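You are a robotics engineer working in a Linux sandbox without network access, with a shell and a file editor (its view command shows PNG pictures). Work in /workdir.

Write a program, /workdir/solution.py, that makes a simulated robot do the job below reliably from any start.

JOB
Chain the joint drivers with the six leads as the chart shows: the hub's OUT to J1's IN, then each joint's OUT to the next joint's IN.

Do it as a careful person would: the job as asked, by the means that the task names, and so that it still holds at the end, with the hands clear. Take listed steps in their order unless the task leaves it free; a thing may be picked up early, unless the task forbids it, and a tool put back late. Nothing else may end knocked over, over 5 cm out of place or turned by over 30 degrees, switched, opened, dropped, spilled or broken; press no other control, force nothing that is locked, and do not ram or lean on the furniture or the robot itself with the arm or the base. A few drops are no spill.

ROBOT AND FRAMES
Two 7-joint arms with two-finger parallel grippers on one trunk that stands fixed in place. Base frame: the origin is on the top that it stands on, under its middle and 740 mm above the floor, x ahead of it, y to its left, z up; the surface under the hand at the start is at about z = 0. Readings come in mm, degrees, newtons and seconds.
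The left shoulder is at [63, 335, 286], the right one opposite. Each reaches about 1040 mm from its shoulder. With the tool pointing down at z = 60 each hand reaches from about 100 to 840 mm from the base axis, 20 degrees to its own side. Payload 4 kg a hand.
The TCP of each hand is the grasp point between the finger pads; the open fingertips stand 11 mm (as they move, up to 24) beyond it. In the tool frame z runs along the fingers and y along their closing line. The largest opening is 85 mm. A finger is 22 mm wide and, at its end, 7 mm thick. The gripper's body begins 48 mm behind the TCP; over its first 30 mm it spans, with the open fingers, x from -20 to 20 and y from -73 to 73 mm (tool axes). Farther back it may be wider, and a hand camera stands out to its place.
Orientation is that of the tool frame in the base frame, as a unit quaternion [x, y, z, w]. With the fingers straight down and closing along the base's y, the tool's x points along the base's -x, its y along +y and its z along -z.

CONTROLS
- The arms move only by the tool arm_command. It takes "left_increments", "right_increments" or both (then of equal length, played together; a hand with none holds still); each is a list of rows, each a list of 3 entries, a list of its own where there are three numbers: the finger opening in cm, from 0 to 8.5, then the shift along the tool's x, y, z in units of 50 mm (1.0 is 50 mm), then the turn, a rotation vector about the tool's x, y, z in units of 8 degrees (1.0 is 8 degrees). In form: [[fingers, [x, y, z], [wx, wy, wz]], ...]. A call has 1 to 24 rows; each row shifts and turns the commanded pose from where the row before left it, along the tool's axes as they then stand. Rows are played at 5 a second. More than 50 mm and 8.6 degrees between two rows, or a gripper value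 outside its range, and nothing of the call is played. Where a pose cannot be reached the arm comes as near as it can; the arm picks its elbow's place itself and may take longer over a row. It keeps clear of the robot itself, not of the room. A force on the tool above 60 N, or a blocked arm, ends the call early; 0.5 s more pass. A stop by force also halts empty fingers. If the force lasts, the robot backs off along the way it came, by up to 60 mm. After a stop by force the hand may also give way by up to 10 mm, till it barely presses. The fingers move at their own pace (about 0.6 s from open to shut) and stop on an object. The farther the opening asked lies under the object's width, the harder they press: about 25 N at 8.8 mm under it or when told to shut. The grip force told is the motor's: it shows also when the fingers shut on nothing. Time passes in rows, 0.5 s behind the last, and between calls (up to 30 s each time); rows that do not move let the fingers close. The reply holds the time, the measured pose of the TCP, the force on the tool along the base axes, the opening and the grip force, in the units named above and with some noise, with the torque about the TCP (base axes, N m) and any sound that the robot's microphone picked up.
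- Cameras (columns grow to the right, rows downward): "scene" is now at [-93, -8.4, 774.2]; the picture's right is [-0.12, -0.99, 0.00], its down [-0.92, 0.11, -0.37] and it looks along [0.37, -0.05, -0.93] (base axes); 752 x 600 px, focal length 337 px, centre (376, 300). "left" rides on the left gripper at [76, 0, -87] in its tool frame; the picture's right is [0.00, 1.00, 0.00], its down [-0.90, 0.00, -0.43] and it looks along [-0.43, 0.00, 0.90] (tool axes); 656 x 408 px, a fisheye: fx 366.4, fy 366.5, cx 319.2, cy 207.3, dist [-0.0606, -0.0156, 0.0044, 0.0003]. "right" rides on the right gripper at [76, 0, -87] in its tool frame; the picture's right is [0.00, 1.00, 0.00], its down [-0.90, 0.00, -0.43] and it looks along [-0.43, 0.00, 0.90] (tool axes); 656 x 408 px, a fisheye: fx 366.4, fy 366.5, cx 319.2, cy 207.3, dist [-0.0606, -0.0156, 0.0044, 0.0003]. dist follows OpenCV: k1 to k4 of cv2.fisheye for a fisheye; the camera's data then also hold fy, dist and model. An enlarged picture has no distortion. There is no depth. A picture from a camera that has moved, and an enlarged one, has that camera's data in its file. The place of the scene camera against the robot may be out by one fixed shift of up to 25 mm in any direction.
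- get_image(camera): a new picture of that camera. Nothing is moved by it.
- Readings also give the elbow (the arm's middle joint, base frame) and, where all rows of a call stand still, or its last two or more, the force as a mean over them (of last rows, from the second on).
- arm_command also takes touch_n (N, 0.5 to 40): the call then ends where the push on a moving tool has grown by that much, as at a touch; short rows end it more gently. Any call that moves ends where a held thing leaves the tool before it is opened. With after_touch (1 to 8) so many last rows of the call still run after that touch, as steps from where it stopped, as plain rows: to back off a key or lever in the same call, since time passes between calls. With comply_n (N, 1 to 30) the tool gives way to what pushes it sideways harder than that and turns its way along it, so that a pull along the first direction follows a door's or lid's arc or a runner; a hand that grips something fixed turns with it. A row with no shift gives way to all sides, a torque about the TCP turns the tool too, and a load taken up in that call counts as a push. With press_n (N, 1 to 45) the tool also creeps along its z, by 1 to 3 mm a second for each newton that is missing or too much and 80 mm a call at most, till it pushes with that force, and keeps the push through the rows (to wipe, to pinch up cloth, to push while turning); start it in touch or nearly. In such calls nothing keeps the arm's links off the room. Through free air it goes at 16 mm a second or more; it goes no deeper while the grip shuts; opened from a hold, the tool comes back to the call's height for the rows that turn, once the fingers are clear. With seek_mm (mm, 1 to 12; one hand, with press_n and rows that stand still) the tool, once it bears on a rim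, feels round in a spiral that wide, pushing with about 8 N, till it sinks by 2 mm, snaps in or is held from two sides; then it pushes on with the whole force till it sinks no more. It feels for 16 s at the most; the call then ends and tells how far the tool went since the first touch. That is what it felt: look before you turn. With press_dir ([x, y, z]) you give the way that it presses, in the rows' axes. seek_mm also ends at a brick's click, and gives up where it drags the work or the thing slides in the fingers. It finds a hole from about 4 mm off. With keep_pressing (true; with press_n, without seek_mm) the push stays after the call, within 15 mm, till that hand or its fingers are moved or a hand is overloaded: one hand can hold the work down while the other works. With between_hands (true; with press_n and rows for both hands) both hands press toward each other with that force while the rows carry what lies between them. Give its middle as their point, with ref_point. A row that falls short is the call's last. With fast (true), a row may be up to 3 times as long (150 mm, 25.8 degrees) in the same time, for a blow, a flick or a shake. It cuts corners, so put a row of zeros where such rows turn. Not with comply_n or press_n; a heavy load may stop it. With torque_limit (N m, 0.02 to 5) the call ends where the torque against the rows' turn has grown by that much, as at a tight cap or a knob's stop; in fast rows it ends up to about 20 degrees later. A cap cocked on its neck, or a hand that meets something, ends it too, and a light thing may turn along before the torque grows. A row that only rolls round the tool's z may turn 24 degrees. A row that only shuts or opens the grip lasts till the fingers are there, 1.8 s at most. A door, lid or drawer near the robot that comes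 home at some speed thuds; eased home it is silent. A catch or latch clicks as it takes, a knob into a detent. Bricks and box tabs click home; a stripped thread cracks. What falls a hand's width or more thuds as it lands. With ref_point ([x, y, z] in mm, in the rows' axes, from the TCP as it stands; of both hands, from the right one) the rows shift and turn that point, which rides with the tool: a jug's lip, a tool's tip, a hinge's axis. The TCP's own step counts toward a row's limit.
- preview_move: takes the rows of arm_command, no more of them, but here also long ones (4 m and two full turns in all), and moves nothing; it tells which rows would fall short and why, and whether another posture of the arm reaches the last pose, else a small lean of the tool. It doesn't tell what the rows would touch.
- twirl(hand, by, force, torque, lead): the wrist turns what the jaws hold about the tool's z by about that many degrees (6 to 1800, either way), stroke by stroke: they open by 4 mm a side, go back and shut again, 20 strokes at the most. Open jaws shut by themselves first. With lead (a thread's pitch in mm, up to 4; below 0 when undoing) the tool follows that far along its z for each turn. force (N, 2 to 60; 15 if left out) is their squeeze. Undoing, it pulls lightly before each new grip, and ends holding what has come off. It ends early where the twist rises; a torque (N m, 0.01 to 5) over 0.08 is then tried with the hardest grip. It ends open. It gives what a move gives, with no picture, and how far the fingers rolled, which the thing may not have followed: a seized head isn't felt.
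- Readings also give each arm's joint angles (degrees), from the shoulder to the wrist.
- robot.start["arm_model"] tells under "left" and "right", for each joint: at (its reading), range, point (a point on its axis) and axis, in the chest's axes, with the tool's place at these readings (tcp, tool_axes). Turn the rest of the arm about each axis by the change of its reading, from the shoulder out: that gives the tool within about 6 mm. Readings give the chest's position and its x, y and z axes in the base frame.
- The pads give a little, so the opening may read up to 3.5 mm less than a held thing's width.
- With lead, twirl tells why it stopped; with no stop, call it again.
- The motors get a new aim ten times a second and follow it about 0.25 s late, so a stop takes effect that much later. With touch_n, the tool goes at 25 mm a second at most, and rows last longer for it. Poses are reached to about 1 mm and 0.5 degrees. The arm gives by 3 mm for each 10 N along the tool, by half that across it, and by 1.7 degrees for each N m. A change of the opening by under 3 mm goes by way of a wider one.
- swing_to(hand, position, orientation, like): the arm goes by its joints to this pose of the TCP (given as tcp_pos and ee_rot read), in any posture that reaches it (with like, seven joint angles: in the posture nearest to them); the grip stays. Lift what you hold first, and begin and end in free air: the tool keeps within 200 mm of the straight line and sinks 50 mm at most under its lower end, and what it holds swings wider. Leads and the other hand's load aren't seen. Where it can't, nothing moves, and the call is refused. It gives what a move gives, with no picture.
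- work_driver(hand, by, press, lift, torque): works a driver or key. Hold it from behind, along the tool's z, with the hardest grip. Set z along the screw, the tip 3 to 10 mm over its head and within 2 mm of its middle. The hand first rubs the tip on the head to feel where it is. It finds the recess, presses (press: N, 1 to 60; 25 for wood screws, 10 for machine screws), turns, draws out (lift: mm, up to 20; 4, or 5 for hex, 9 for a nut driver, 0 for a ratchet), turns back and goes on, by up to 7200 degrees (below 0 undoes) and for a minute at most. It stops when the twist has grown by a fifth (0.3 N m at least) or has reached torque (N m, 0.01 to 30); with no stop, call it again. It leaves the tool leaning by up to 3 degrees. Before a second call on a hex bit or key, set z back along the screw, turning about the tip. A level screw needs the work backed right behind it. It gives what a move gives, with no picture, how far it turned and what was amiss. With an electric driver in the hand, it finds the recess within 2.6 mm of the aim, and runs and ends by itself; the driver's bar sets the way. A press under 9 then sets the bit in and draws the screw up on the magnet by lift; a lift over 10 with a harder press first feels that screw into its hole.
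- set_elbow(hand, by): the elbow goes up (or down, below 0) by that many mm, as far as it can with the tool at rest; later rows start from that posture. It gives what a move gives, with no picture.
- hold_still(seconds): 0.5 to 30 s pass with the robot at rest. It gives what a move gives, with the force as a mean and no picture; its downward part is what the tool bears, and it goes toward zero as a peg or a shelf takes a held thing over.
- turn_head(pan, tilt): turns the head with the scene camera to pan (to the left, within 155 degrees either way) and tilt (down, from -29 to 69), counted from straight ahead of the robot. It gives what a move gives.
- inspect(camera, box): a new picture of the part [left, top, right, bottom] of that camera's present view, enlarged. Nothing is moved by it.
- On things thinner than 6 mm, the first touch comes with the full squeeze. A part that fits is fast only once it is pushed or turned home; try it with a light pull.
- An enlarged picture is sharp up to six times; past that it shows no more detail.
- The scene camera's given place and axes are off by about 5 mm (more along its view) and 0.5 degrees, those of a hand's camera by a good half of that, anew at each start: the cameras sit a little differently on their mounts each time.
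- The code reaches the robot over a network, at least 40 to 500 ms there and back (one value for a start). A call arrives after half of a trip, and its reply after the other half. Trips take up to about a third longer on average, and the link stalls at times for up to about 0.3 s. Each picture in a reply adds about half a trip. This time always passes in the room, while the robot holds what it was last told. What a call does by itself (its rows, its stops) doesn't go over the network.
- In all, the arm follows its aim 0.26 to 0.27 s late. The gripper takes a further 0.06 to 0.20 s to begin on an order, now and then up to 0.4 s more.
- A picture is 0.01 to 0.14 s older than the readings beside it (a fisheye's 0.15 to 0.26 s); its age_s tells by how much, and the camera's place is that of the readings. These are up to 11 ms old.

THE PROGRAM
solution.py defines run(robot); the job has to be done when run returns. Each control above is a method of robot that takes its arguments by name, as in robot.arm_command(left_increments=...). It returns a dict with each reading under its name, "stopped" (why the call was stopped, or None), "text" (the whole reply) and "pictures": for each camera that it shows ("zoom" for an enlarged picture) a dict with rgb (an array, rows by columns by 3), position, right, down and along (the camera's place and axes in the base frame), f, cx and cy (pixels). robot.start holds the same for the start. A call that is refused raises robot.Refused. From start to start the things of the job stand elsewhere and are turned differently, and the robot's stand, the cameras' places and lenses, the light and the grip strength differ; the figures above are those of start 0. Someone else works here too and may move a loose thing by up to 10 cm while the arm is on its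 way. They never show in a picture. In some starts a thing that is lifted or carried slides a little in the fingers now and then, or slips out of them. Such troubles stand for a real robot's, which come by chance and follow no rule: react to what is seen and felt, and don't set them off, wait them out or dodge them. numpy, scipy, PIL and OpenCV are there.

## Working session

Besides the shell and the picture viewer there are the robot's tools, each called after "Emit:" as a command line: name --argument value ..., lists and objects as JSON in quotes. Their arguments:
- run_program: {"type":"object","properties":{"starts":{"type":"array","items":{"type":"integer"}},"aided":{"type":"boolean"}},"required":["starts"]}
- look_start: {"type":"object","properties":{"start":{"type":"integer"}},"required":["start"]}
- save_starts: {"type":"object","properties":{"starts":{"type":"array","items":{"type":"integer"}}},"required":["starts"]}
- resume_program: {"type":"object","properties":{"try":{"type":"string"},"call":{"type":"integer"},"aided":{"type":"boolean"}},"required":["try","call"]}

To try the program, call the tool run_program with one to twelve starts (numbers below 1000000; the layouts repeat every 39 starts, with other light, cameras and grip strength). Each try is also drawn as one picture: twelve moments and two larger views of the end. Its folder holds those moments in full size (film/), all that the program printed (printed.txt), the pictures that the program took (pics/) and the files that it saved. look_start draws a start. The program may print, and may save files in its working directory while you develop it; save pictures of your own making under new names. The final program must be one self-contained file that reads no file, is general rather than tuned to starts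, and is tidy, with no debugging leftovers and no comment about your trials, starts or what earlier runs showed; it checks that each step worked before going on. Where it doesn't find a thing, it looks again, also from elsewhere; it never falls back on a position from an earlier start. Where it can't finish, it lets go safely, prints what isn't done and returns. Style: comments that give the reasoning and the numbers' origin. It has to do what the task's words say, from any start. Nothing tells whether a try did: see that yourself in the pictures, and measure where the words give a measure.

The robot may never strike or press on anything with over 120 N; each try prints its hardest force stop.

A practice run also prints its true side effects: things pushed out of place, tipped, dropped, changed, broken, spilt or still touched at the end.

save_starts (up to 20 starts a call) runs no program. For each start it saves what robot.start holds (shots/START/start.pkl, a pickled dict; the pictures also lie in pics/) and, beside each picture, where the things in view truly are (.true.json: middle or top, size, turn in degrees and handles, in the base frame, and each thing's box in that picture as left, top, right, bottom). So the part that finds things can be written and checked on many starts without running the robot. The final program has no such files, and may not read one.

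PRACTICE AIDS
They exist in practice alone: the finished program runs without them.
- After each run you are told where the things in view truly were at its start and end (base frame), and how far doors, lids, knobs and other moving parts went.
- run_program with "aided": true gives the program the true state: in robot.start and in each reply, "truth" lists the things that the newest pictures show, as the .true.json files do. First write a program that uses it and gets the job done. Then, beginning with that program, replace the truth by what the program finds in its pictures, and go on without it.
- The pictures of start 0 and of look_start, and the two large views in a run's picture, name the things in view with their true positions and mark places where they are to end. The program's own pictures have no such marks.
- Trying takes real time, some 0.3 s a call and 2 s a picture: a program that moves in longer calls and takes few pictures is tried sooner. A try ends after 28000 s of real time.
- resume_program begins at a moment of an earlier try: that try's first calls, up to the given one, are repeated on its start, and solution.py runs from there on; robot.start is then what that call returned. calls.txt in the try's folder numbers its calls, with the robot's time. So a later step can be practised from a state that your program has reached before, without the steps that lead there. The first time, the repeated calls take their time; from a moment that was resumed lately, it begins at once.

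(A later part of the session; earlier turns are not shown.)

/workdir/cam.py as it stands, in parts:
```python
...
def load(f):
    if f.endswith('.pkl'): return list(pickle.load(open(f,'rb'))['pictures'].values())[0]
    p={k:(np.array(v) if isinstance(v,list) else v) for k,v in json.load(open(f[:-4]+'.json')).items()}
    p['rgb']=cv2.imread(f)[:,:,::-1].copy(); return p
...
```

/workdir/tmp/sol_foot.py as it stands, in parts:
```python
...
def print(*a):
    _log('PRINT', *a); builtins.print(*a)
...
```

View /workdir/tmp/end_c.png

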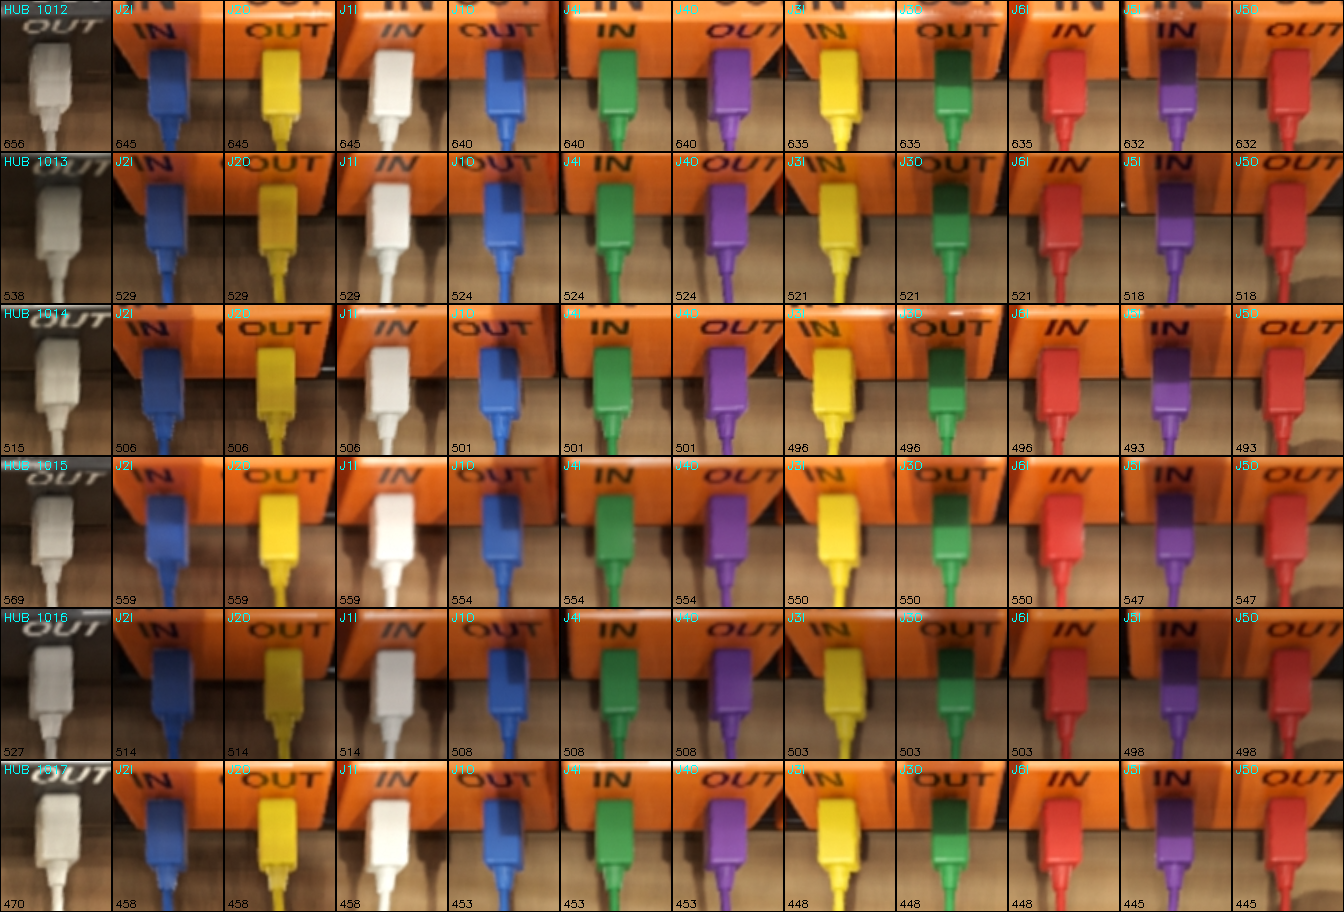

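View /workdir/tmp/end_d.png

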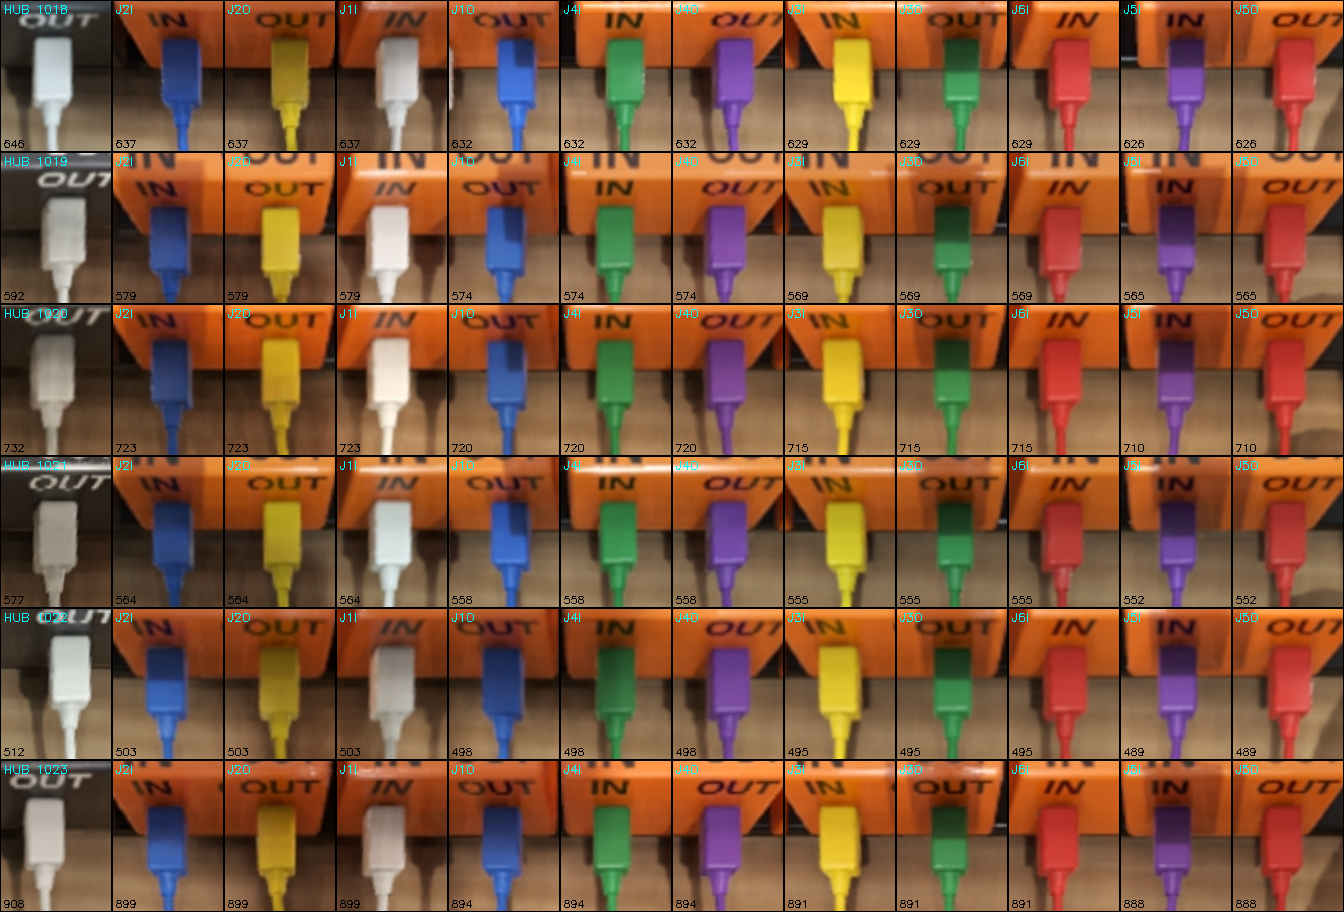

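Emit:
run_program --starts '[1024,1025,1026,1027,1028,1029,1030,1031,1032,1033,1034,1035]'

```text
start 1024: the program ran to its end; ended at 1244 s after 847 calls; force stops 0; side effects: none; picture: runs/041_start1024/film.png
truly, at the start (base frame, mm): red lead middle [15.0, 230.0, 3.0]; red plug middle [120.0, 254.0, 7.0], turned -91.0 degrees; red plug middle [120.0, 202.0, 7.0], turned -91.0 degrees; white lead middle [-16.0, 51.0, 3.0]; white plug middle [69.0, 118.0, 7.0], turned -66.0 degrees; white plug middle [90.0, 71.0, 7.0], turned -66.0 degrees; blue lead middle [71.0, 50.0, 8.0]; blue plug middle [175.0, 66.0, 7.0], turned -93.0 degrees; blue plug middle [173.0, 14.0, 7.0], turned -93.0 degrees; yellow lead middle [70.0, -60.0, 3.0]; yellow plug middle [176.0, -83.0, 7.0], turned -116.0 degrees; yellow plug middle [153.0, -130.0, 7.0], turned -116.0 degrees; green lead middle [-15.0, -187.0, 3.0]; green plug middle [93.0, -182.0, 7.0], turned -102.0 degrees; green plug middle [83.0, -233.0, 7.0], turned -102.0 degrees; purple lead middle [52.0, -342.0, 3.0]
truly, at the end (base frame, mm): red lead middle [107.0, -275.0, 20.0]; red plug middle [207.0, -214.0, 40.0], turned -90.0 degrees; red plug middle [207.0, -336.0, 40.0], turned -90.0 degrees; white lead middle [116.0, 120.0, 15.0]; white plug middle [206.0, 197.0, 39.0], turned -88.0 degrees; white plug middle [207.0, 44.0, 40.0], turned -91.0 degrees; blue lead middle [107.0, 74.0, 22.0]; blue plug middle [207.0, 130.0, 40.0], turned -90.0 degrees; blue plug middle [207.0, 8.0, 40.0], turned -90.0 degrees; yellow lead middle [120.0, -17.0, 23.0]; yellow plug middle [207.0, 94.0, 40.0], turned -90.0 degrees; yellow plug middle [207.0, -128.0, 40.0], turned -90.0 degrees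; green lead middle [107.0, -103.0, 21.0]; green plug middle [207.0, -42.0, 40.0], turned -90.0 degrees; green plug middle [207.0, -164.0, 40.0], turned -90.0 degrees; purple lead middle [119.0, -189.0, 25.0]
The chain is complete.

start 1025: the program ran to its end; ended at 840 s after 695 calls; force stops 0; side effects: none; picture: runs/041_start1025/film.png
truly, at the start (base frame, mm): red lead middle [116.0, 237.0, 3.0]; red plug middle [216.0, 279.0, 7.0], turned -81.0 degrees; red plug middle [224.0, 227.0, 7.0], turned -81.0 degrees; white lead middle [94.0, 136.0, 3.0]; white plug middle [202.0, 146.0, 7.0], turned -99.0 degrees; white plug middle [194.0, 95.0, 7.0], turned -99.0 degrees; blue lead middle [64.0, 22.0, 3.0]; blue plug middle [172.0, 20.0, 7.0], turned -105.0 degrees; blue plug middle [159.0, -30.0, 7.0], turned -105.0 degrees; yellow lead middle [55.0, -61.0, 3.0]; yellow plug middle [160.0, -89.0, 7.0], turned -119.0 degrees; yellow plug middle [135.0, -134.0, 7.0], turned -118.0 degrees; green lead middle [15.0, -200.0, 3.0]; green plug middle [123.0, -190.0, 7.0], turned -99.0 degrees; green plug middle [115.0, -241.0, 7.0], turned -99.0 degrees; purple lead middle [86.0, -290.0, 3.0]
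truly, at the end (base frame, mm): red lead middle [157.0, -276.0, 20.0]; red plug middle [257.0, -214.0, 40.0], turned -90.0 degrees; red plug middle [257.0, -336.0, 40.0], turned -90.0 degrees; white lead middle [160.0, 121.0, 21.0]; white plug middle [257.0, 198.0, 40.0], turned -90.0 degrees; white plug middle [257.0, 44.0, 40.0], turned -90.0 degrees; blue lead middle [156.0, 69.0, 21.0]; blue plug middle [257.0, 130.0, 40.0], turned -90.0 degrees; blue plug middle [257.0, 8.0, 40.0], turned -90.0 degrees; yellow lead middle [169.0, -16.0, 25.0]; yellow plug middle [257.0, 94.0, 40.0], turned -90.0 degrees; yellow plug middle [257.0, -128.0, 40.0], turned -90.0 degrees; green lead middle [157.0, -103.0, 22.0]; green plug middle [257.0, -42.0, 40.0], turned -90.0 degrees; green plug middle [257.0, -164.0, 40.0], turned -90.0 degrees; purple lead middle [168.0, -189.0, 28.0]
The chain is complete.

start 1026: the program ran to its end; ended at 771 s after 515 calls; force stops 0; side effects: none; picture: runs/041_start1026/film.png
truly, at the start (base frame, mm): red lead middle [95.0, 269.0, 3.0]; red plug middle [193.0, 316.0, 7.0], turned -78.0 degrees; red plug middle [203.0, 266.0, 7.0], turned -78.0 degrees; white lead middle [89.0, 101.0, 3.0]; white plug middle [173.0, 170.0, 7.0], turned -63.0 degrees; white plug middle [194.0, 123.0, 7.0], turned -68.0 degrees; blue lead middle [50.0, 17.0, 3.0]; blue plug middle [150.0, 43.0, 7.0], turned -91.0 degrees; blue plug middle [160.0, 3.0, 7.0], turned -85.0 degrees; yellow lead middle [45.0, -50.0, 3.0]; yellow plug middle [153.0, -38.0, 7.0], turned -98.0 degrees; yellow plug middle [146.0, -89.0, 7.0], turned -98.0 degrees; green lead middle [48.0, -167.0, 3.0]; green plug middle [154.0, -144.0,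 7.0], turned -92.0 degrees; green plug middle [152.0, -196.0, 7.0], turned -92.0 degrees; purple lead middle [86.0, -254.0, 3.0]
truly, at the end (base frame, mm): red lead middle [157.0, -226.0, 19.0]; red plug middle [257.0, -164.0, 40.0], turned -90.0 degrees; red plug middle [257.0, -286.0, 40.0], turned -90.0 degrees; white lead middle [161.0, 169.0, 17.0]; white plug middle [257.0, 248.0, 39.0], turned -90.0 degrees; white plug middle [257.0, 94.0, 40.0], turned -90.0 degrees; blue lead middle [156.0, 120.0, 21.0]; blue plug middle [257.0, 180.0, 40.0], turned -90.0 degrees; blue plug middle [257.0, 58.0, 40.0], turned -90.0 degrees; yellow lead middle [169.0, 34.0, 25.0]; yellow plug middle [257.0, 144.0, 40.0], turned -90.0 degrees; yellow plug middle [257.0, -78.0, 40.0], turned -91.0 degrees; green lead middle [157.0, -53.0, 22.0]; green plug middle [257.0, 8.0, 40.0], turned -90.0 degrees; green plug middle [257.0, -114.0, 41.0], turned -90.0 degrees; purple lead middle [169.0, -139.0, 27.0]
The chain is complete.

start 1027: the program ran to its end; ended at 1039 s after 658 calls; force stops 0; side effects: none; picture: runs/041_start1027/film.png
truly, at the start (base frame, mm): red lead middle [32.0, 277.0, 3.0]; red plug middle [140.0, 268.0, 7.0], turned -109.0 degrees; red plug middle [123.0, 219.0, 7.0], turned -109.0 degrees; white lead middle [42.0, 127.0, 3.0]; white plug middle [141.0, 172.0, 7.0], turned -79.0 degrees; white plug middle [150.0, 121.0, 7.0], turned -79.0 degrees; blue lead middle [-20.0, 43.0, 3.0]; blue plug middle [87.0, 63.0, 7.0], turned -93.0 degrees; blue plug middle [84.0, 11.0, 7.0], turned -93.0 degrees; yellow lead middle [52.0, -35.0, 3.0]; yellow plug middle [154.0, 9.0, 7.0], turned -85.0 degrees; yellow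 plug middle [158.0, -43.0, 7.0], turned -85.0 degrees; green lead middle [60.0, -193.0, 3.0]; green plug middle [142.0, -122.0, 7.0], turned -63.0 degrees; green plug middle [165.0, -169.0, 7.0], turned -64.0 degrees; purple lead middle [17.0, -255.0, 4.0]
truly, at the end (base frame, mm): red lead middle [107.0, -226.0, 19.0]; red plug middle [207.0, -164.0, 40.0], turned -90.0 degrees; red plug middle [207.0, -286.0, 40.0], turned -90.0 degrees; white lead middle [110.0, 171.0, 22.0]; white plug middle [207.0, 248.0, 40.0], turned -90.0 degrees; white plug middle [207.0, 94.0, 40.0], turned -90.0 degrees; blue lead middle [106.0, 119.0, 22.0]; blue plug middle [207.0, 180.0, 40.0], turned -90.0 degrees; blue plug middle [207.0, 58.0, 40.0], turned -90.0 degrees; yellow lead middle [119.0, 29.0, 25.0]; yellow plug middle [207.0, 143.0, 40.0], turned -88.0 degrees; yellow plug middle [207.0, -78.0, 40.0], turned -90.0 degrees; green lead middle [107.0, -52.0, 21.0]; green plug middle [207.0, 8.0, 40.0], turned -90.0 degrees; green plug middle [207.0, -114.0, 40.0], turned -90.0 degrees; purple lead middle [119.0, -139.0, 27.0]
The chain is complete.

start 1028: the program ran to its end; ended at 751 s after 501 calls; force stops 0; side effects: none; picture: runs/041_start1028/film.png
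truly, at the start (base frame, mm): red lead middle [97.0, 265.0, 3.0]; red plug middle [206.0, 269.0, 7.0], turned -102.0 degrees; red plug middle [195.0, 218.0, 7.0], turned -102.0 degrees; white lead middle [86.0, 164.0, 3.0]; white plug middle [194.0, 174.0, 7.0], turned -99.0 degrees; white plug middle [186.0, 123.0, 7.0], turned -99.0 degrees; blue lead middle [89.0, 30.0, 4.0]; blue plug middle [193.0, 72.0, 7.0], turned -81.0 degrees; blue plug middle [193.0, 23.0, 7.0], turned -78.0 degrees; yellow lead middle [37.0, -29.0, 5.0]; yellow plug middle [143.0, -27.0, 7.0], turned -103.0 degrees; yellow plug middle [136.0, -76.0, 7.0], turned -104.0 degrees; green lead middle [113.0, -105.0, 3.0]; green plug middle [222.0, -117.0, 7.0], turned -114.0 degrees; green plug middle [201.0, -165.0, 7.0], turned -114.0 degrees; purple lead middle [28.0, -268.0, 3.0]
truly, at the end (base frame, mm): red lead middle [158.0, -224.0, 19.0]; red plug middle [257.0, -164.0, 40.0], turned -90.0 degrees; red plug middle [257.0, -286.0, 40.0], turned -90.0 degrees; white lead middle [160.0, 175.0, 21.0]; white plug middle [257.0, 248.0, 40.0], turned -90.0 degrees; white plug middle [257.0, 95.0, 40.0], turned -91.0 degrees; blue lead middle [169.0, 119.0, 22.0]; blue plug middle [257.0, 180.0, 40.0], turned -90.0 degrees; blue plug middle [257.0, 58.0, 40.0], turned -91.0 degrees; yellow lead middle [170.0, 39.0, 24.0]; yellow plug middle [257.0, 144.0, 40.0], turned -90.0 degrees; yellow plug middle [257.0, -78.0, 40.0], turned -90.0 degrees; green lead middle [157.0, -57.0, 21.0]; green plug middle [257.0, 8.0, 40.0], turned -90.0 degrees; green plug middle [257.0, -114.0, 40.0], turned -90.0 degrees; purple lead middle [169.0, -139.0, 27.0]
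The chain is complete.

start 1029: the program ran to its end; ended at 764 s after 421 calls; force stops 0; side effects: none; picture: runs/041_start1029/film.png
truly, at the start (base frame, mm): red lead middle [43.0, 132.0, 3.0]; red plug middle [124.0, 205.0, 7.0], turned -62.0 degrees; red plug middle [148.0, 159.0, 7.0], turned -62.0 degrees; white lead middle [8.0, 25.0, 4.0]; white plug middle [113.0, 49.0, 7.0], turned -91.0 degrees; white plug middle [113.0, -4.0, 7.0], turned -92.0 degrees; blue lead middle [78.0, -19.0, 4.0]; blue plug middle [180.0, 12.0, 7.0], turned -85.0 degrees; blue plug middle [186.0, -35.0, 7.0], turned -89.0 degrees; yellow lead middle [73.0, -67.0, 4.0]; yellow plug middle [183.0, -80.0, 7.0], turned -105.0 degrees; yellow plug middle [160.0, -126.0, 7.0], turned -111.0 degrees; green lead middle [63.0, -229.0, 3.0]; green plug middle [168.0, -202.0, 7.0], turned -90.0 degrees; green plug middle [169.0, -254.0, 7.0], turned -90.0 degrees; purple lead middle [114.0, -380.0, 3.0]
truly, at the end (base frame, mm): red lead middle [158.0, -277.0, 20.0]; red plug middle [257.0, -214.0, 41.0], turned -90.0 degrees; red plug middle [257.0, -336.0, 40.0], turned -90.0 degrees; white lead middle [160.0, 126.0, 20.0]; white plug middle [257.0, 198.0, 40.0], turned -90.0 degrees; white plug middle [257.0, 44.0, 40.0], turned -90.0 degrees; blue lead middle [169.0, 69.0, 23.0]; blue plug middle [257.0, 130.0, 40.0], turned -90.0 degrees; blue plug middle [257.0, 8.0, 40.0], turned -90.0 degrees; yellow lead middle [169.0, -11.0, 25.0]; yellow plug middle [257.0, 94.0, 40.0], turned -90.0 degrees; yellow plug middle [256.0, -127.0, 40.0], turned -92.0 degrees; green lead middle [157.0, -102.0, 22.0]; green plug middle [257.0, -42.0, 40.0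], turned -90.0 degrees; green plug middle [257.0, -164.0, 40.0], turned -90.0 degrees; purple lead middle [169.0, -188.0, 29.0]
The chain is complete.

start 1030: the program ran to its end; ended at 2800 s after 1469 calls; force stops 1, the hardest at 144 N; side effects: none; picture: runs/041_start1030/film.png
truly, at the start (base frame, mm): red lead middle [79.0, 163.0, 3.0]; red plug middle [171.0, 220.0, 7.0], turned -72.0 degrees; red plug middle [187.0, 170.0, 7.0], turned -72.0 degrees; white lead middle [13.0, 90.0, 3.0]; white plug middle [119.0, 112.0, 7.0], turned -92.0 degrees; white plug middle [117.0, 60.0, 7.0], turned -92.0 degrees; blue lead middle [70.0, 24.0, 3.0]; blue plug middle [181.0, 13.0, 7.0], turned -119.0 degrees; blue plug middle [156.0, -32.0, 7.0], turned -119.0 degrees; yellow lead middle [66.0, -123.0, 3.0]; yellow plug middle [170.0, -94.0, 7.0], turned -89.0 degrees; yellow plug middle [171.0, -146.0, 7.0], turned -89.0 degrees; green lead middle [24.0, -192.0, 4.0]; green plug middle [132.0, -186.0, 7.0], turned -103.0 degrees; green plug middle [122.0, -238.0, 7.0], turned -99.0 degrees; purple lead middle [103.0, -219.0, 3.0]
truly, at the end (base frame, mm): red lead middle [135.0, -304.0, 19.0]; red plug middle [136.0, -258.0, 9.0], turned 99.0 degrees; red plug middle [257.0, -336.0, 40.0], turned -90.0 degrees; white lead middle [160.0, 120.0, 21.0]; white plug middle [257.0, 198.0, 40.0], turned -90.0 degrees; white plug middle [257.0, 44.0, 40.0], turned -90.0 degrees; blue lead middle [158.0, 58.0, 21.0]; blue plug middle [257.0, 130.0, 40.0], turned -90.0 degrees; blue plug middle [257.0, 8.0, 40.0], turned -90.0 degrees; yellow lead middle [169.0, -17.0, 25.0]; yellow plug middle [257.0, 94.0, 40.0], turned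 -90.0 degrees; yellow plug middle [257.0, -128.0, 40.0], turned -90.0 degrees; green lead middle [157.0, -103.0, 21.0]; green plug middle [257.0, -42.0, 40.0], turned -90.0 degrees; green plug middle [257.0, -164.0, 40.0], turned -90.0 degrees; purple lead middle [169.0, -189.0, 26.0]
Stopped: the red lead won't go in
Not plugged: J6 IN

start 1031: the program ran to its end; ended at 720 s after 468 calls; force stops 0; side effects: none; picture: runs/041_start1031/film.png
truly, at the start (base frame, mm): red lead middle [100.0, 243.0, 3.0]; red plug middle [204.0, 213.0, 7.0], turned -120.0 degrees; red plug middle [178.0, 168.0, 7.0], turned -120.0 degrees; white lead middle [21.0, 105.0, 3.0]; white plug middle [130.0, 112.0, 7.0], turned -100.0 degrees; white plug middle [120.0, 61.0, 7.0], turned -100.0 degrees; blue lead middle [94.0, 16.0, 3.0]; blue plug middle [196.0, 54.0, 7.0], turned -84.0 degrees; blue plug middle [202.0, 2.0, 7.0], turned -84.0 degrees; yellow lead middle [96.0, -131.0, 4.0]; yellow plug middle [202.0, -100.0, 7.0], turned -86.0 degrees; yellow plug middle [201.0, -145.0, 7.0], turned -86.0 degrees; green lead middle [55.0, -190.0, 5.0]; green plug middle [158.0, -193.0, 7.0], turned -110.0 degrees; green plug middle [154.0, -240.0, 7.0], turned -102.0 degrees; purple lead middle [90.0, -378.0, 3.0]
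truly, at the end (base frame, mm): red lead middle [157.0, -276.0, 20.0]; red plug middle [257.0, -214.0, 40.0], turned -90.0 degrees; red plug middle [257.0, -336.0, 40.0], turned -90.0 degrees; white lead middle [159.0, 124.0, 23.0]; white plug middle [257.0, 198.0, 40.0], turned -90.0 degrees; white plug middle [257.0, 44.0, 40.0], turned -90.0 degrees; blue lead middle [157.0, 67.0, 20.0]; blue plug middle [257.0, 130.0, 40.0], turned -90.0 degrees; blue plug middle [257.0, 8.0, 40.0], turned -90.0 degrees; yellow lead middle [174.0, -15.0, 24.0]; yellow plug middle [257.0, 94.0, 40.0], turned -90.0 degrees; yellow plug middle [257.0, -128.0, 40.0], turned -90.0 degrees; green lead middle [163.0, -86.0, 26.0]; green plug middle [257.0, -42.0, 40.0], turned -90.0 degrees; green plug middle [257.0, -164.0, 40.0], turned -90.0 degrees; purple lead middle [169.0, -189.0, 30.0]
The chain is complete.

start 1032: the program ran to its end; ended at 1374 s after 804 calls; force stops 0; side effects: none; picture: runs/041_start1032/film.png
truly, at the start (base frame, mm): red lead middle [78.0, 271.0, 3.0]; red plug middle [186.0, 259.0, 7.0], turned -110.0 degrees; red plug middle [168.0, 210.0, 7.0], turned -110.0 degrees; white lead middle [26.0, 127.0, 3.0]; white plug middle [134.0, 122.0, 7.0], turned -107.0 degrees; white plug middle [119.0, 72.0, 7.0], turned -107.0 degrees; blue lead middle [117.0, -20.0, 3.0]; blue plug middle [223.0, 4.0, 7.0], turned -91.0 degrees; blue plug middle [221.0, -48.0, 7.0], turned -94.0 degrees; yellow lead middle [36.0, -80.0, 3.0]; yellow plug middle [138.0, -108.0, 7.0], turned -115.0 degrees; yellow plug middle [129.0, -126.0, 7.0], turned -111.0 degrees; green lead middle [107.0, -144.0, 4.0]; green plug middle [214.0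, -146.0, 7.0], turned -105.0 degrees; green plug middle [200.0, -196.0, 7.0], turned -105.0 degrees; purple lead middle [105.0, -225.0, 3.0]
truly, at the end (base frame, mm): red lead middle [157.0, -275.0, 21.0]; red plug middle [256.0, -214.0, 41.0], turned -90.0 degrees; red plug middle [257.0, -336.0, 40.0], turned -90.0 degrees; white lead middle [159.0, 121.0, 21.0]; white plug middle [257.0, 198.0, 40.0], turned -90.0 degrees; white plug middle [257.0, 44.0, 40.0], turned -90.0 degrees; blue lead middle [156.0, 69.0, 21.0]; blue plug middle [257.0, 130.0, 40.0], turned -90.0 degrees; blue plug middle [257.0, 8.0, 40.0], turned -90.0 degrees; yellow lead middle [176.0, -9.0, 24.0]; yellow plug middle [257.0, 94.0, 40.0], turned -90.0 degrees; yellow plug middle [256.0, -127.0, 40.0], turned -94.0 degrees; green lead middle [158.0, -101.0, 25.0]; green plug middle [257.0, -42.0, 40.0], turned -90.0 degrees; green plug middle [257.0, -164.0, 40.0], turned -90.0 degrees; purple lead middle [170.0, -188.0, 23.0]
The chain is complete.

start 1033: the program ran to its end; ended at 769 s after 452 calls; force stops 0; side effects: none; picture: runs/041_start1033/film.png
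truly, at the start (base frame, mm): red lead middle [79.0, 156.0, 5.0]; red plug middle [142.0, 242.0, 7.0], turned -55.0 degrees; red plug middle [183.0, 198.0, 7.0], turned -53.0 degrees; white lead middle [113.0, 141.0, 4.0]; white plug middle [219.0, 119.0, 7.0], turned -117.0 degrees; white plug middle [196.0, 71.0, 7.0], turned -113.0 degrees; blue lead middle [68.0, 3.0, 3.0]; blue plug middle [176.0, 18.0, 7.0], turned -96.0 degrees; blue plug middle [170.0, -34.0, 7.0], turned -96.0 degrees; yellow lead middle [64.0, -87.0, 3.0]; yellow plug middle [172.0, -89.0, 7.0], turned -105.0 degrees; yellow plug middle [159.0, -139.0, 7.0], turned -105.0 degrees; green lead middle [80.0, -251.0, 3.0]; green plug middle [173.0, -195.0, 7.0], turned -72.0 degrees; green plug middle [189.0, -244.0, 7.0], turned -72.0 degrees; purple lead middle [88.0, -324.0, 3.0]
truly, at the end (base frame, mm): red lead middle [157.0, -276.0, 20.0]; red plug middle [257.0, -214.0, 40.0], turned -90.0 degrees; red plug middle [257.0, -336.0, 40.0], turned -90.0 degrees; white lead middle [160.0, 122.0, 21.0]; white plug middle [257.0, 198.0, 40.0], turned -90.0 degrees; white plug middle [257.0, 44.0, 40.0], turned -90.0 degrees; blue lead middle [156.0, 69.0, 21.0]; blue plug middle [257.0, 130.0, 40.0], turned -90.0 degrees; blue plug middle [257.0, 8.0, 40.0], turned -90.0 degrees; yellow lead middle [169.0, -17.0, 25.0]; yellow plug middle [257.0, 94.0, 40.0], turned -89.0 degrees; yellow plug middle [257.0, -128.0, 40.0], turned -90.0 degrees; green lead middle [157.0, -103.0, 21.0]; green plug middle [257.0, -42.0, 40.0], turned -90.0 degrees; green plug middle [257.0, -164.0, 40.0], turned -90.0 degrees; purple lead middle [169.0, -189.0, 26.0]
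The chain is complete.

start 1034: the program ran to its end; ended at 746 s after 530 calls; force stops 0; side effects: none; picture: runs/041_start1034/film.png
truly, at the start (base frame, mm): red lead middle [4.0, 141.0, 3.0]; red plug middle [89.0, 208.0, 7.0], turned -66.0 degrees; red plug middle [111.0, 161.0, 7.0], turned -66.0 degrees; white lead middle [80.0, 104.0, 3.0]; white plug middle [189.0, 130.0, 7.0], turned -104.0 degrees; white plug middle [176.0, 80.0, 7.0], turned -104.0 degrees; blue lead middle [122.0, 23.0, 3.0]; blue plug middle [229.0, 39.0, 7.0], turned -95.0 degrees; blue plug middle [224.0, -12.0, 7.0], turned -95.0 degrees; yellow lead middle [62.0, -126.0, 4.0]; yellow plug middle [162.0, -80.0, 7.0], turned -77.0 degrees; yellow plug middle [166.0, -127.0, 7.0], turned -77.0 degrees; green lead middle [55.0, -187.0, 4.0]; green plug middle [159.0, -177.0, 7.0], turned -99.0 degrees; green plug middle [159.0, -225.0, 7.0], turned -98.0 degrees; purple lead middle [58.0, -314.0, 3.0]
truly, at the end (base frame, mm): red lead middle [157.0, -277.0, 20.0]; red plug middle [257.0, -214.0, 40.0], turned -90.0 degrees; red plug middle [257.0, -336.0, 40.0], turned -90.0 degrees; white lead middle [217.0, 133.0, 46.0]; white plug middle [257.0, 198.0, 40.0], turned -90.0 degrees; white plug middle [256.0, 45.0, 40.0], turned -94.0 degrees; blue lead middle [157.0, 69.0, 21.0]; blue plug middle [257.0, 130.0, 40.0], turned -90.0 degrees; blue plug middle [257.0, 8.0, 40.0], turned -90.0 degrees; yellow lead middle [174.0, -14.0, 24.0]; yellow plug middle [257.0, 94.0, 40.0], turned -89.0 degrees; yellow plug middle [257.0, -128.0, 40.0], turned -91.0 degrees; green lead middle [163.0, -85.0, 27.0]; green plug middle [257.0, -42.0, 40.0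], turned -90.0 degrees; green plug middle [257.0, -164.0, 40.0], turned -90.0 degrees; purple lead middle [169.0, -189.0, 30.0]
The chain is complete.

start 1035: the program ran to its end; ended at 2079 s after 1223 calls; force stops 0; side effects: none; picture: runs/041_start1035/film.png
truly, at the start (base frame, mm): red lead middle [62.0, 138.0, 3.0]; red plug middle [132.0, 221.0, 7.0], turned -54.0 degrees; red plug middle [162.0, 179.0, 7.0], turned -54.0 degrees; white lead middle [-18.0, 47.0, 3.0]; white plug middle [88.0, 65.0, 7.0], turned -95.0 degrees; white plug middle [84.0, 13.0, 7.0], turned -95.0 degrees; blue lead middle [34.0, -111.0, 4.0]; blue plug middle [106.0, -31.0, 7.0], turned -53.0 degrees; blue plug middle [136.0, -73.0, 7.0], turned -58.0 degrees; yellow lead middle [66.0, -163.0, 4.0]; yellow plug middle [173.0, -137.0, 7.0], turned -86.0 degrees; yellow plug middle [168.0, -186.0, 7.0], turned -91.0 degrees; green lead middle [60.0, -249.0, 3.0]; green plug middle [168.0, -234.0, 7.0], turned -93.0 degrees; green plug middle [161.0, -284.0, 7.0], turned -98.0 degrees; purple lead middle [60.0, -397.0, 3.0]
truly, at the end (base frame, mm): red lead middle [168.0, -279.0, 29.0]; red plug middle [206.0, -263.0, 41.0], turned 87.0 degrees; red plug middle [207.0, -386.0, 40.0], turned -90.0 degrees; white lead middle [116.0, 72.0, 17.0]; white plug middle [207.0, 148.0, 40.0], turned -90.0 degrees; white plug middle [206.0, -5.0, 40.0], turned -93.0 degrees; blue lead middle [109.0, 28.0, 54.0]; blue plug middle [207.0, 80.0, 40.0], turned -90.0 degrees; blue plug middle [206.0, -41.0, 40.0], turned -92.0 degrees; yellow lead middle [140.0, -76.0, 34.0]; yellow plug middle [207.0, -178.0, 40.0], turned -90.0 degrees; yellow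 plug middle [207.0, 44.0, 40.0], turned 91.0 degrees; green lead middle [187.0, -206.0, 63.0]; green plug middle [206.0, -93.0, 40.0], turned -86.0 degrees; green plug middle [207.0, -215.0, 40.0], turned -86.0 degrees; purple lead middle [160.0, -236.0, 38.0]
The chain is complete.
```

```bash
cd /workdir; d=runs/041_start1030; cat $d/printed.txt; grep -v -E "^[0-9]+ [0-9.]+ s (arm_command|preview_move|get_image|swing_to|inspect|turn_head)$" $d/calls.txt | head; ls $d $d/film; python3 - <<'E'
import glob,json,os
d='runs/041_start1030'
for f in sorted(glob.glob(d+'/pics/*.json'),key=lambda f:int(os.path.basename(f).split('_')[0])):
    j=json.load(open(f)); print(os.path.basename(f)[:-5],[round(v) for v in j['position']],end='; ')
E
```

```text
Stopped: the red lead won't go in
Not plugged: J6 IN
runs/041_start1030:
calls.txt
film
film.png
pics
printed.txt
solution.py

runs/041_start1030/film:
00_0s.png
01_77s.png
02_125s.png
03_243s.png
04_471s.png
05_728s.png
06_899s.png
07_1238s.png
08_1703s.png
09_2216s.png
10_2456s.png
11_2800s.png
000_left [380, 59, 461]; 000_scene [-97, -2, 771]; 000_right [355, -396, 410]; 011_scene [-97, -2, 771]; 012_zoom [-97, -2, 771]; 019_left [124, -1, 326]; 021_zoom [124, -1, 326]; 026_left [177, 111, 236]; 032_left [177, -30, 236]; 038_left [177, -170, 237]; 050_right [123, 0, 326]; 052_zoom [123, 0, 326]; 057_right [174, -110, 236]; 061_right [175, 30, 238]; 066_right [176, 170, 236]; 072_right [160, 86, 320]; 079_right [100, 112, 239]; 101_right [180, 198, 237]; 104_right [160, 87, 320]; 109_right [123, 71, 240]; 125_right [161, 69, 319]; 131_right [140, 82, 239]; 154_right [179, 43, 236]; 159_right [160, -14, 320]; 166_right [168, 17, 241]; 187_right [180, 130, 236]; 193_right [162, -17, 320]; 197_right [155, -17, 240]; 215_right [180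, 7, 238]; 220_right [159, -123, 319]; 227_right [155, -96, 239]; 250_right [179, 93, 235]; 254_right [159, -121, 320]; 267_left [170, -117, 239]; 288_left [182, -131, 236]; 294_left [162, -218, 320]; 298_left [118, -183, 241]; 323_left [183, -44, 236]; 328_left [162, -214, 321]; 335_left [128, -219, 239]; 358_left [180, -166, 237]; 364_left [162, -266, 319]; 368_left [195, -232, 239]; 383_left [163, -268, 320]; 389_left [177, -278, 239]; 407_left [182, -301, 238]; 410_left [161, -241, 319]; 414_left [221, -195, 241]; 438_left [181, -79, 236]; 442_left [161, 196, 319]; 451_right [171, 165, 242]; 471_right [162, 148, 320]; 477_right [167, 146, 240]; 526_left [180, -307, 238]; 531_left [161, -172, 321]; 537_left [136, -239, 241]; 553_left [163, -215, 319]; 559_left [136, -167, 240]; 578_left [163, -144, 320]; 582_left [137, -168, 240]; 592_left [162, -145, 320]; 597_left [136, -169, 241]; 614_left [163, -143, 320]; 618_left [134, -167, 240]; 674_left [180, -307, 239]; 679_left [163, -170, 320]; 683_left [124, -250, 241]; 694_left [165, -230, 320]; 698_left [126, -252, 242]; 712_left [163, -231, 320]; 716_left [126, -251, 240]; 740_left [163, -230, 319]; 747_left [124, -252, 240]; 765_left [163, -228, 321]; 771_left [125, -252, 239]; 791_left [162, -230, 319]; 795_left [124, -251, 239]; 851_left [180, -308, 240]; 854_left [162, -170, 320]; 860_left [104, -236, 240]; 885_left [161, -214, 321]; 891_left [104, -235, 240]; 914_left [162, -212, 319]; 918_left [104, -237, 239]; 931_left [163, -211, 320]; 935_left [105, -234, 239]; 946_left [162, -212, 320]; 950_left [105, -235, 240]; 974_left [163, -213, 320]; 981_left [104, -235, 240]; 1043_left [179, -310, 240]; 1048_left [164, -172, 319]; 1054_left [163, -218, 240]; 1075_left [164, -202, 321]; 1081_left [163, -218, 240]; 1099_left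 [163, -202, 319]; 1103_left [163, -217, 239]; 1123_left [163, -201, 319]; 1127_left [164, -221, 241]; 1141_left [161, -201, 320]; 1147_left [163, -219, 240]; 1167_left [162, -202, 320]; 1173_left [162, -218, 241]; 1189_left [162, -199, 321]; 1195_left [163, -219, 239]; 1250_left [178, -307, 238]; 1256_left [162, -173, 321]; 1260_left [108, -192, 240]; 1279_left [162, -171, 319]; 1286_left [112, -190, 239]; 1300_left [161, -171, 321]; 1306_left [111, -194, 240]; 1320_left [164, -172, 320]; 1327_left [111, -192, 242]; 1346_left [162, -171, 321]; 1352_left [110, -192, 240]; 1408_left [179, -308, 240]; 1413_left [162, -171, 320]; 1417_left [136, -233, 239]; 1438_left [163, -257, 321]; 1444_left [137, -232, 239]; 1464_left [162, -258, 322]; 1471_left [137, -233, 241]; 1537_left [180, -306, 240]; 
```

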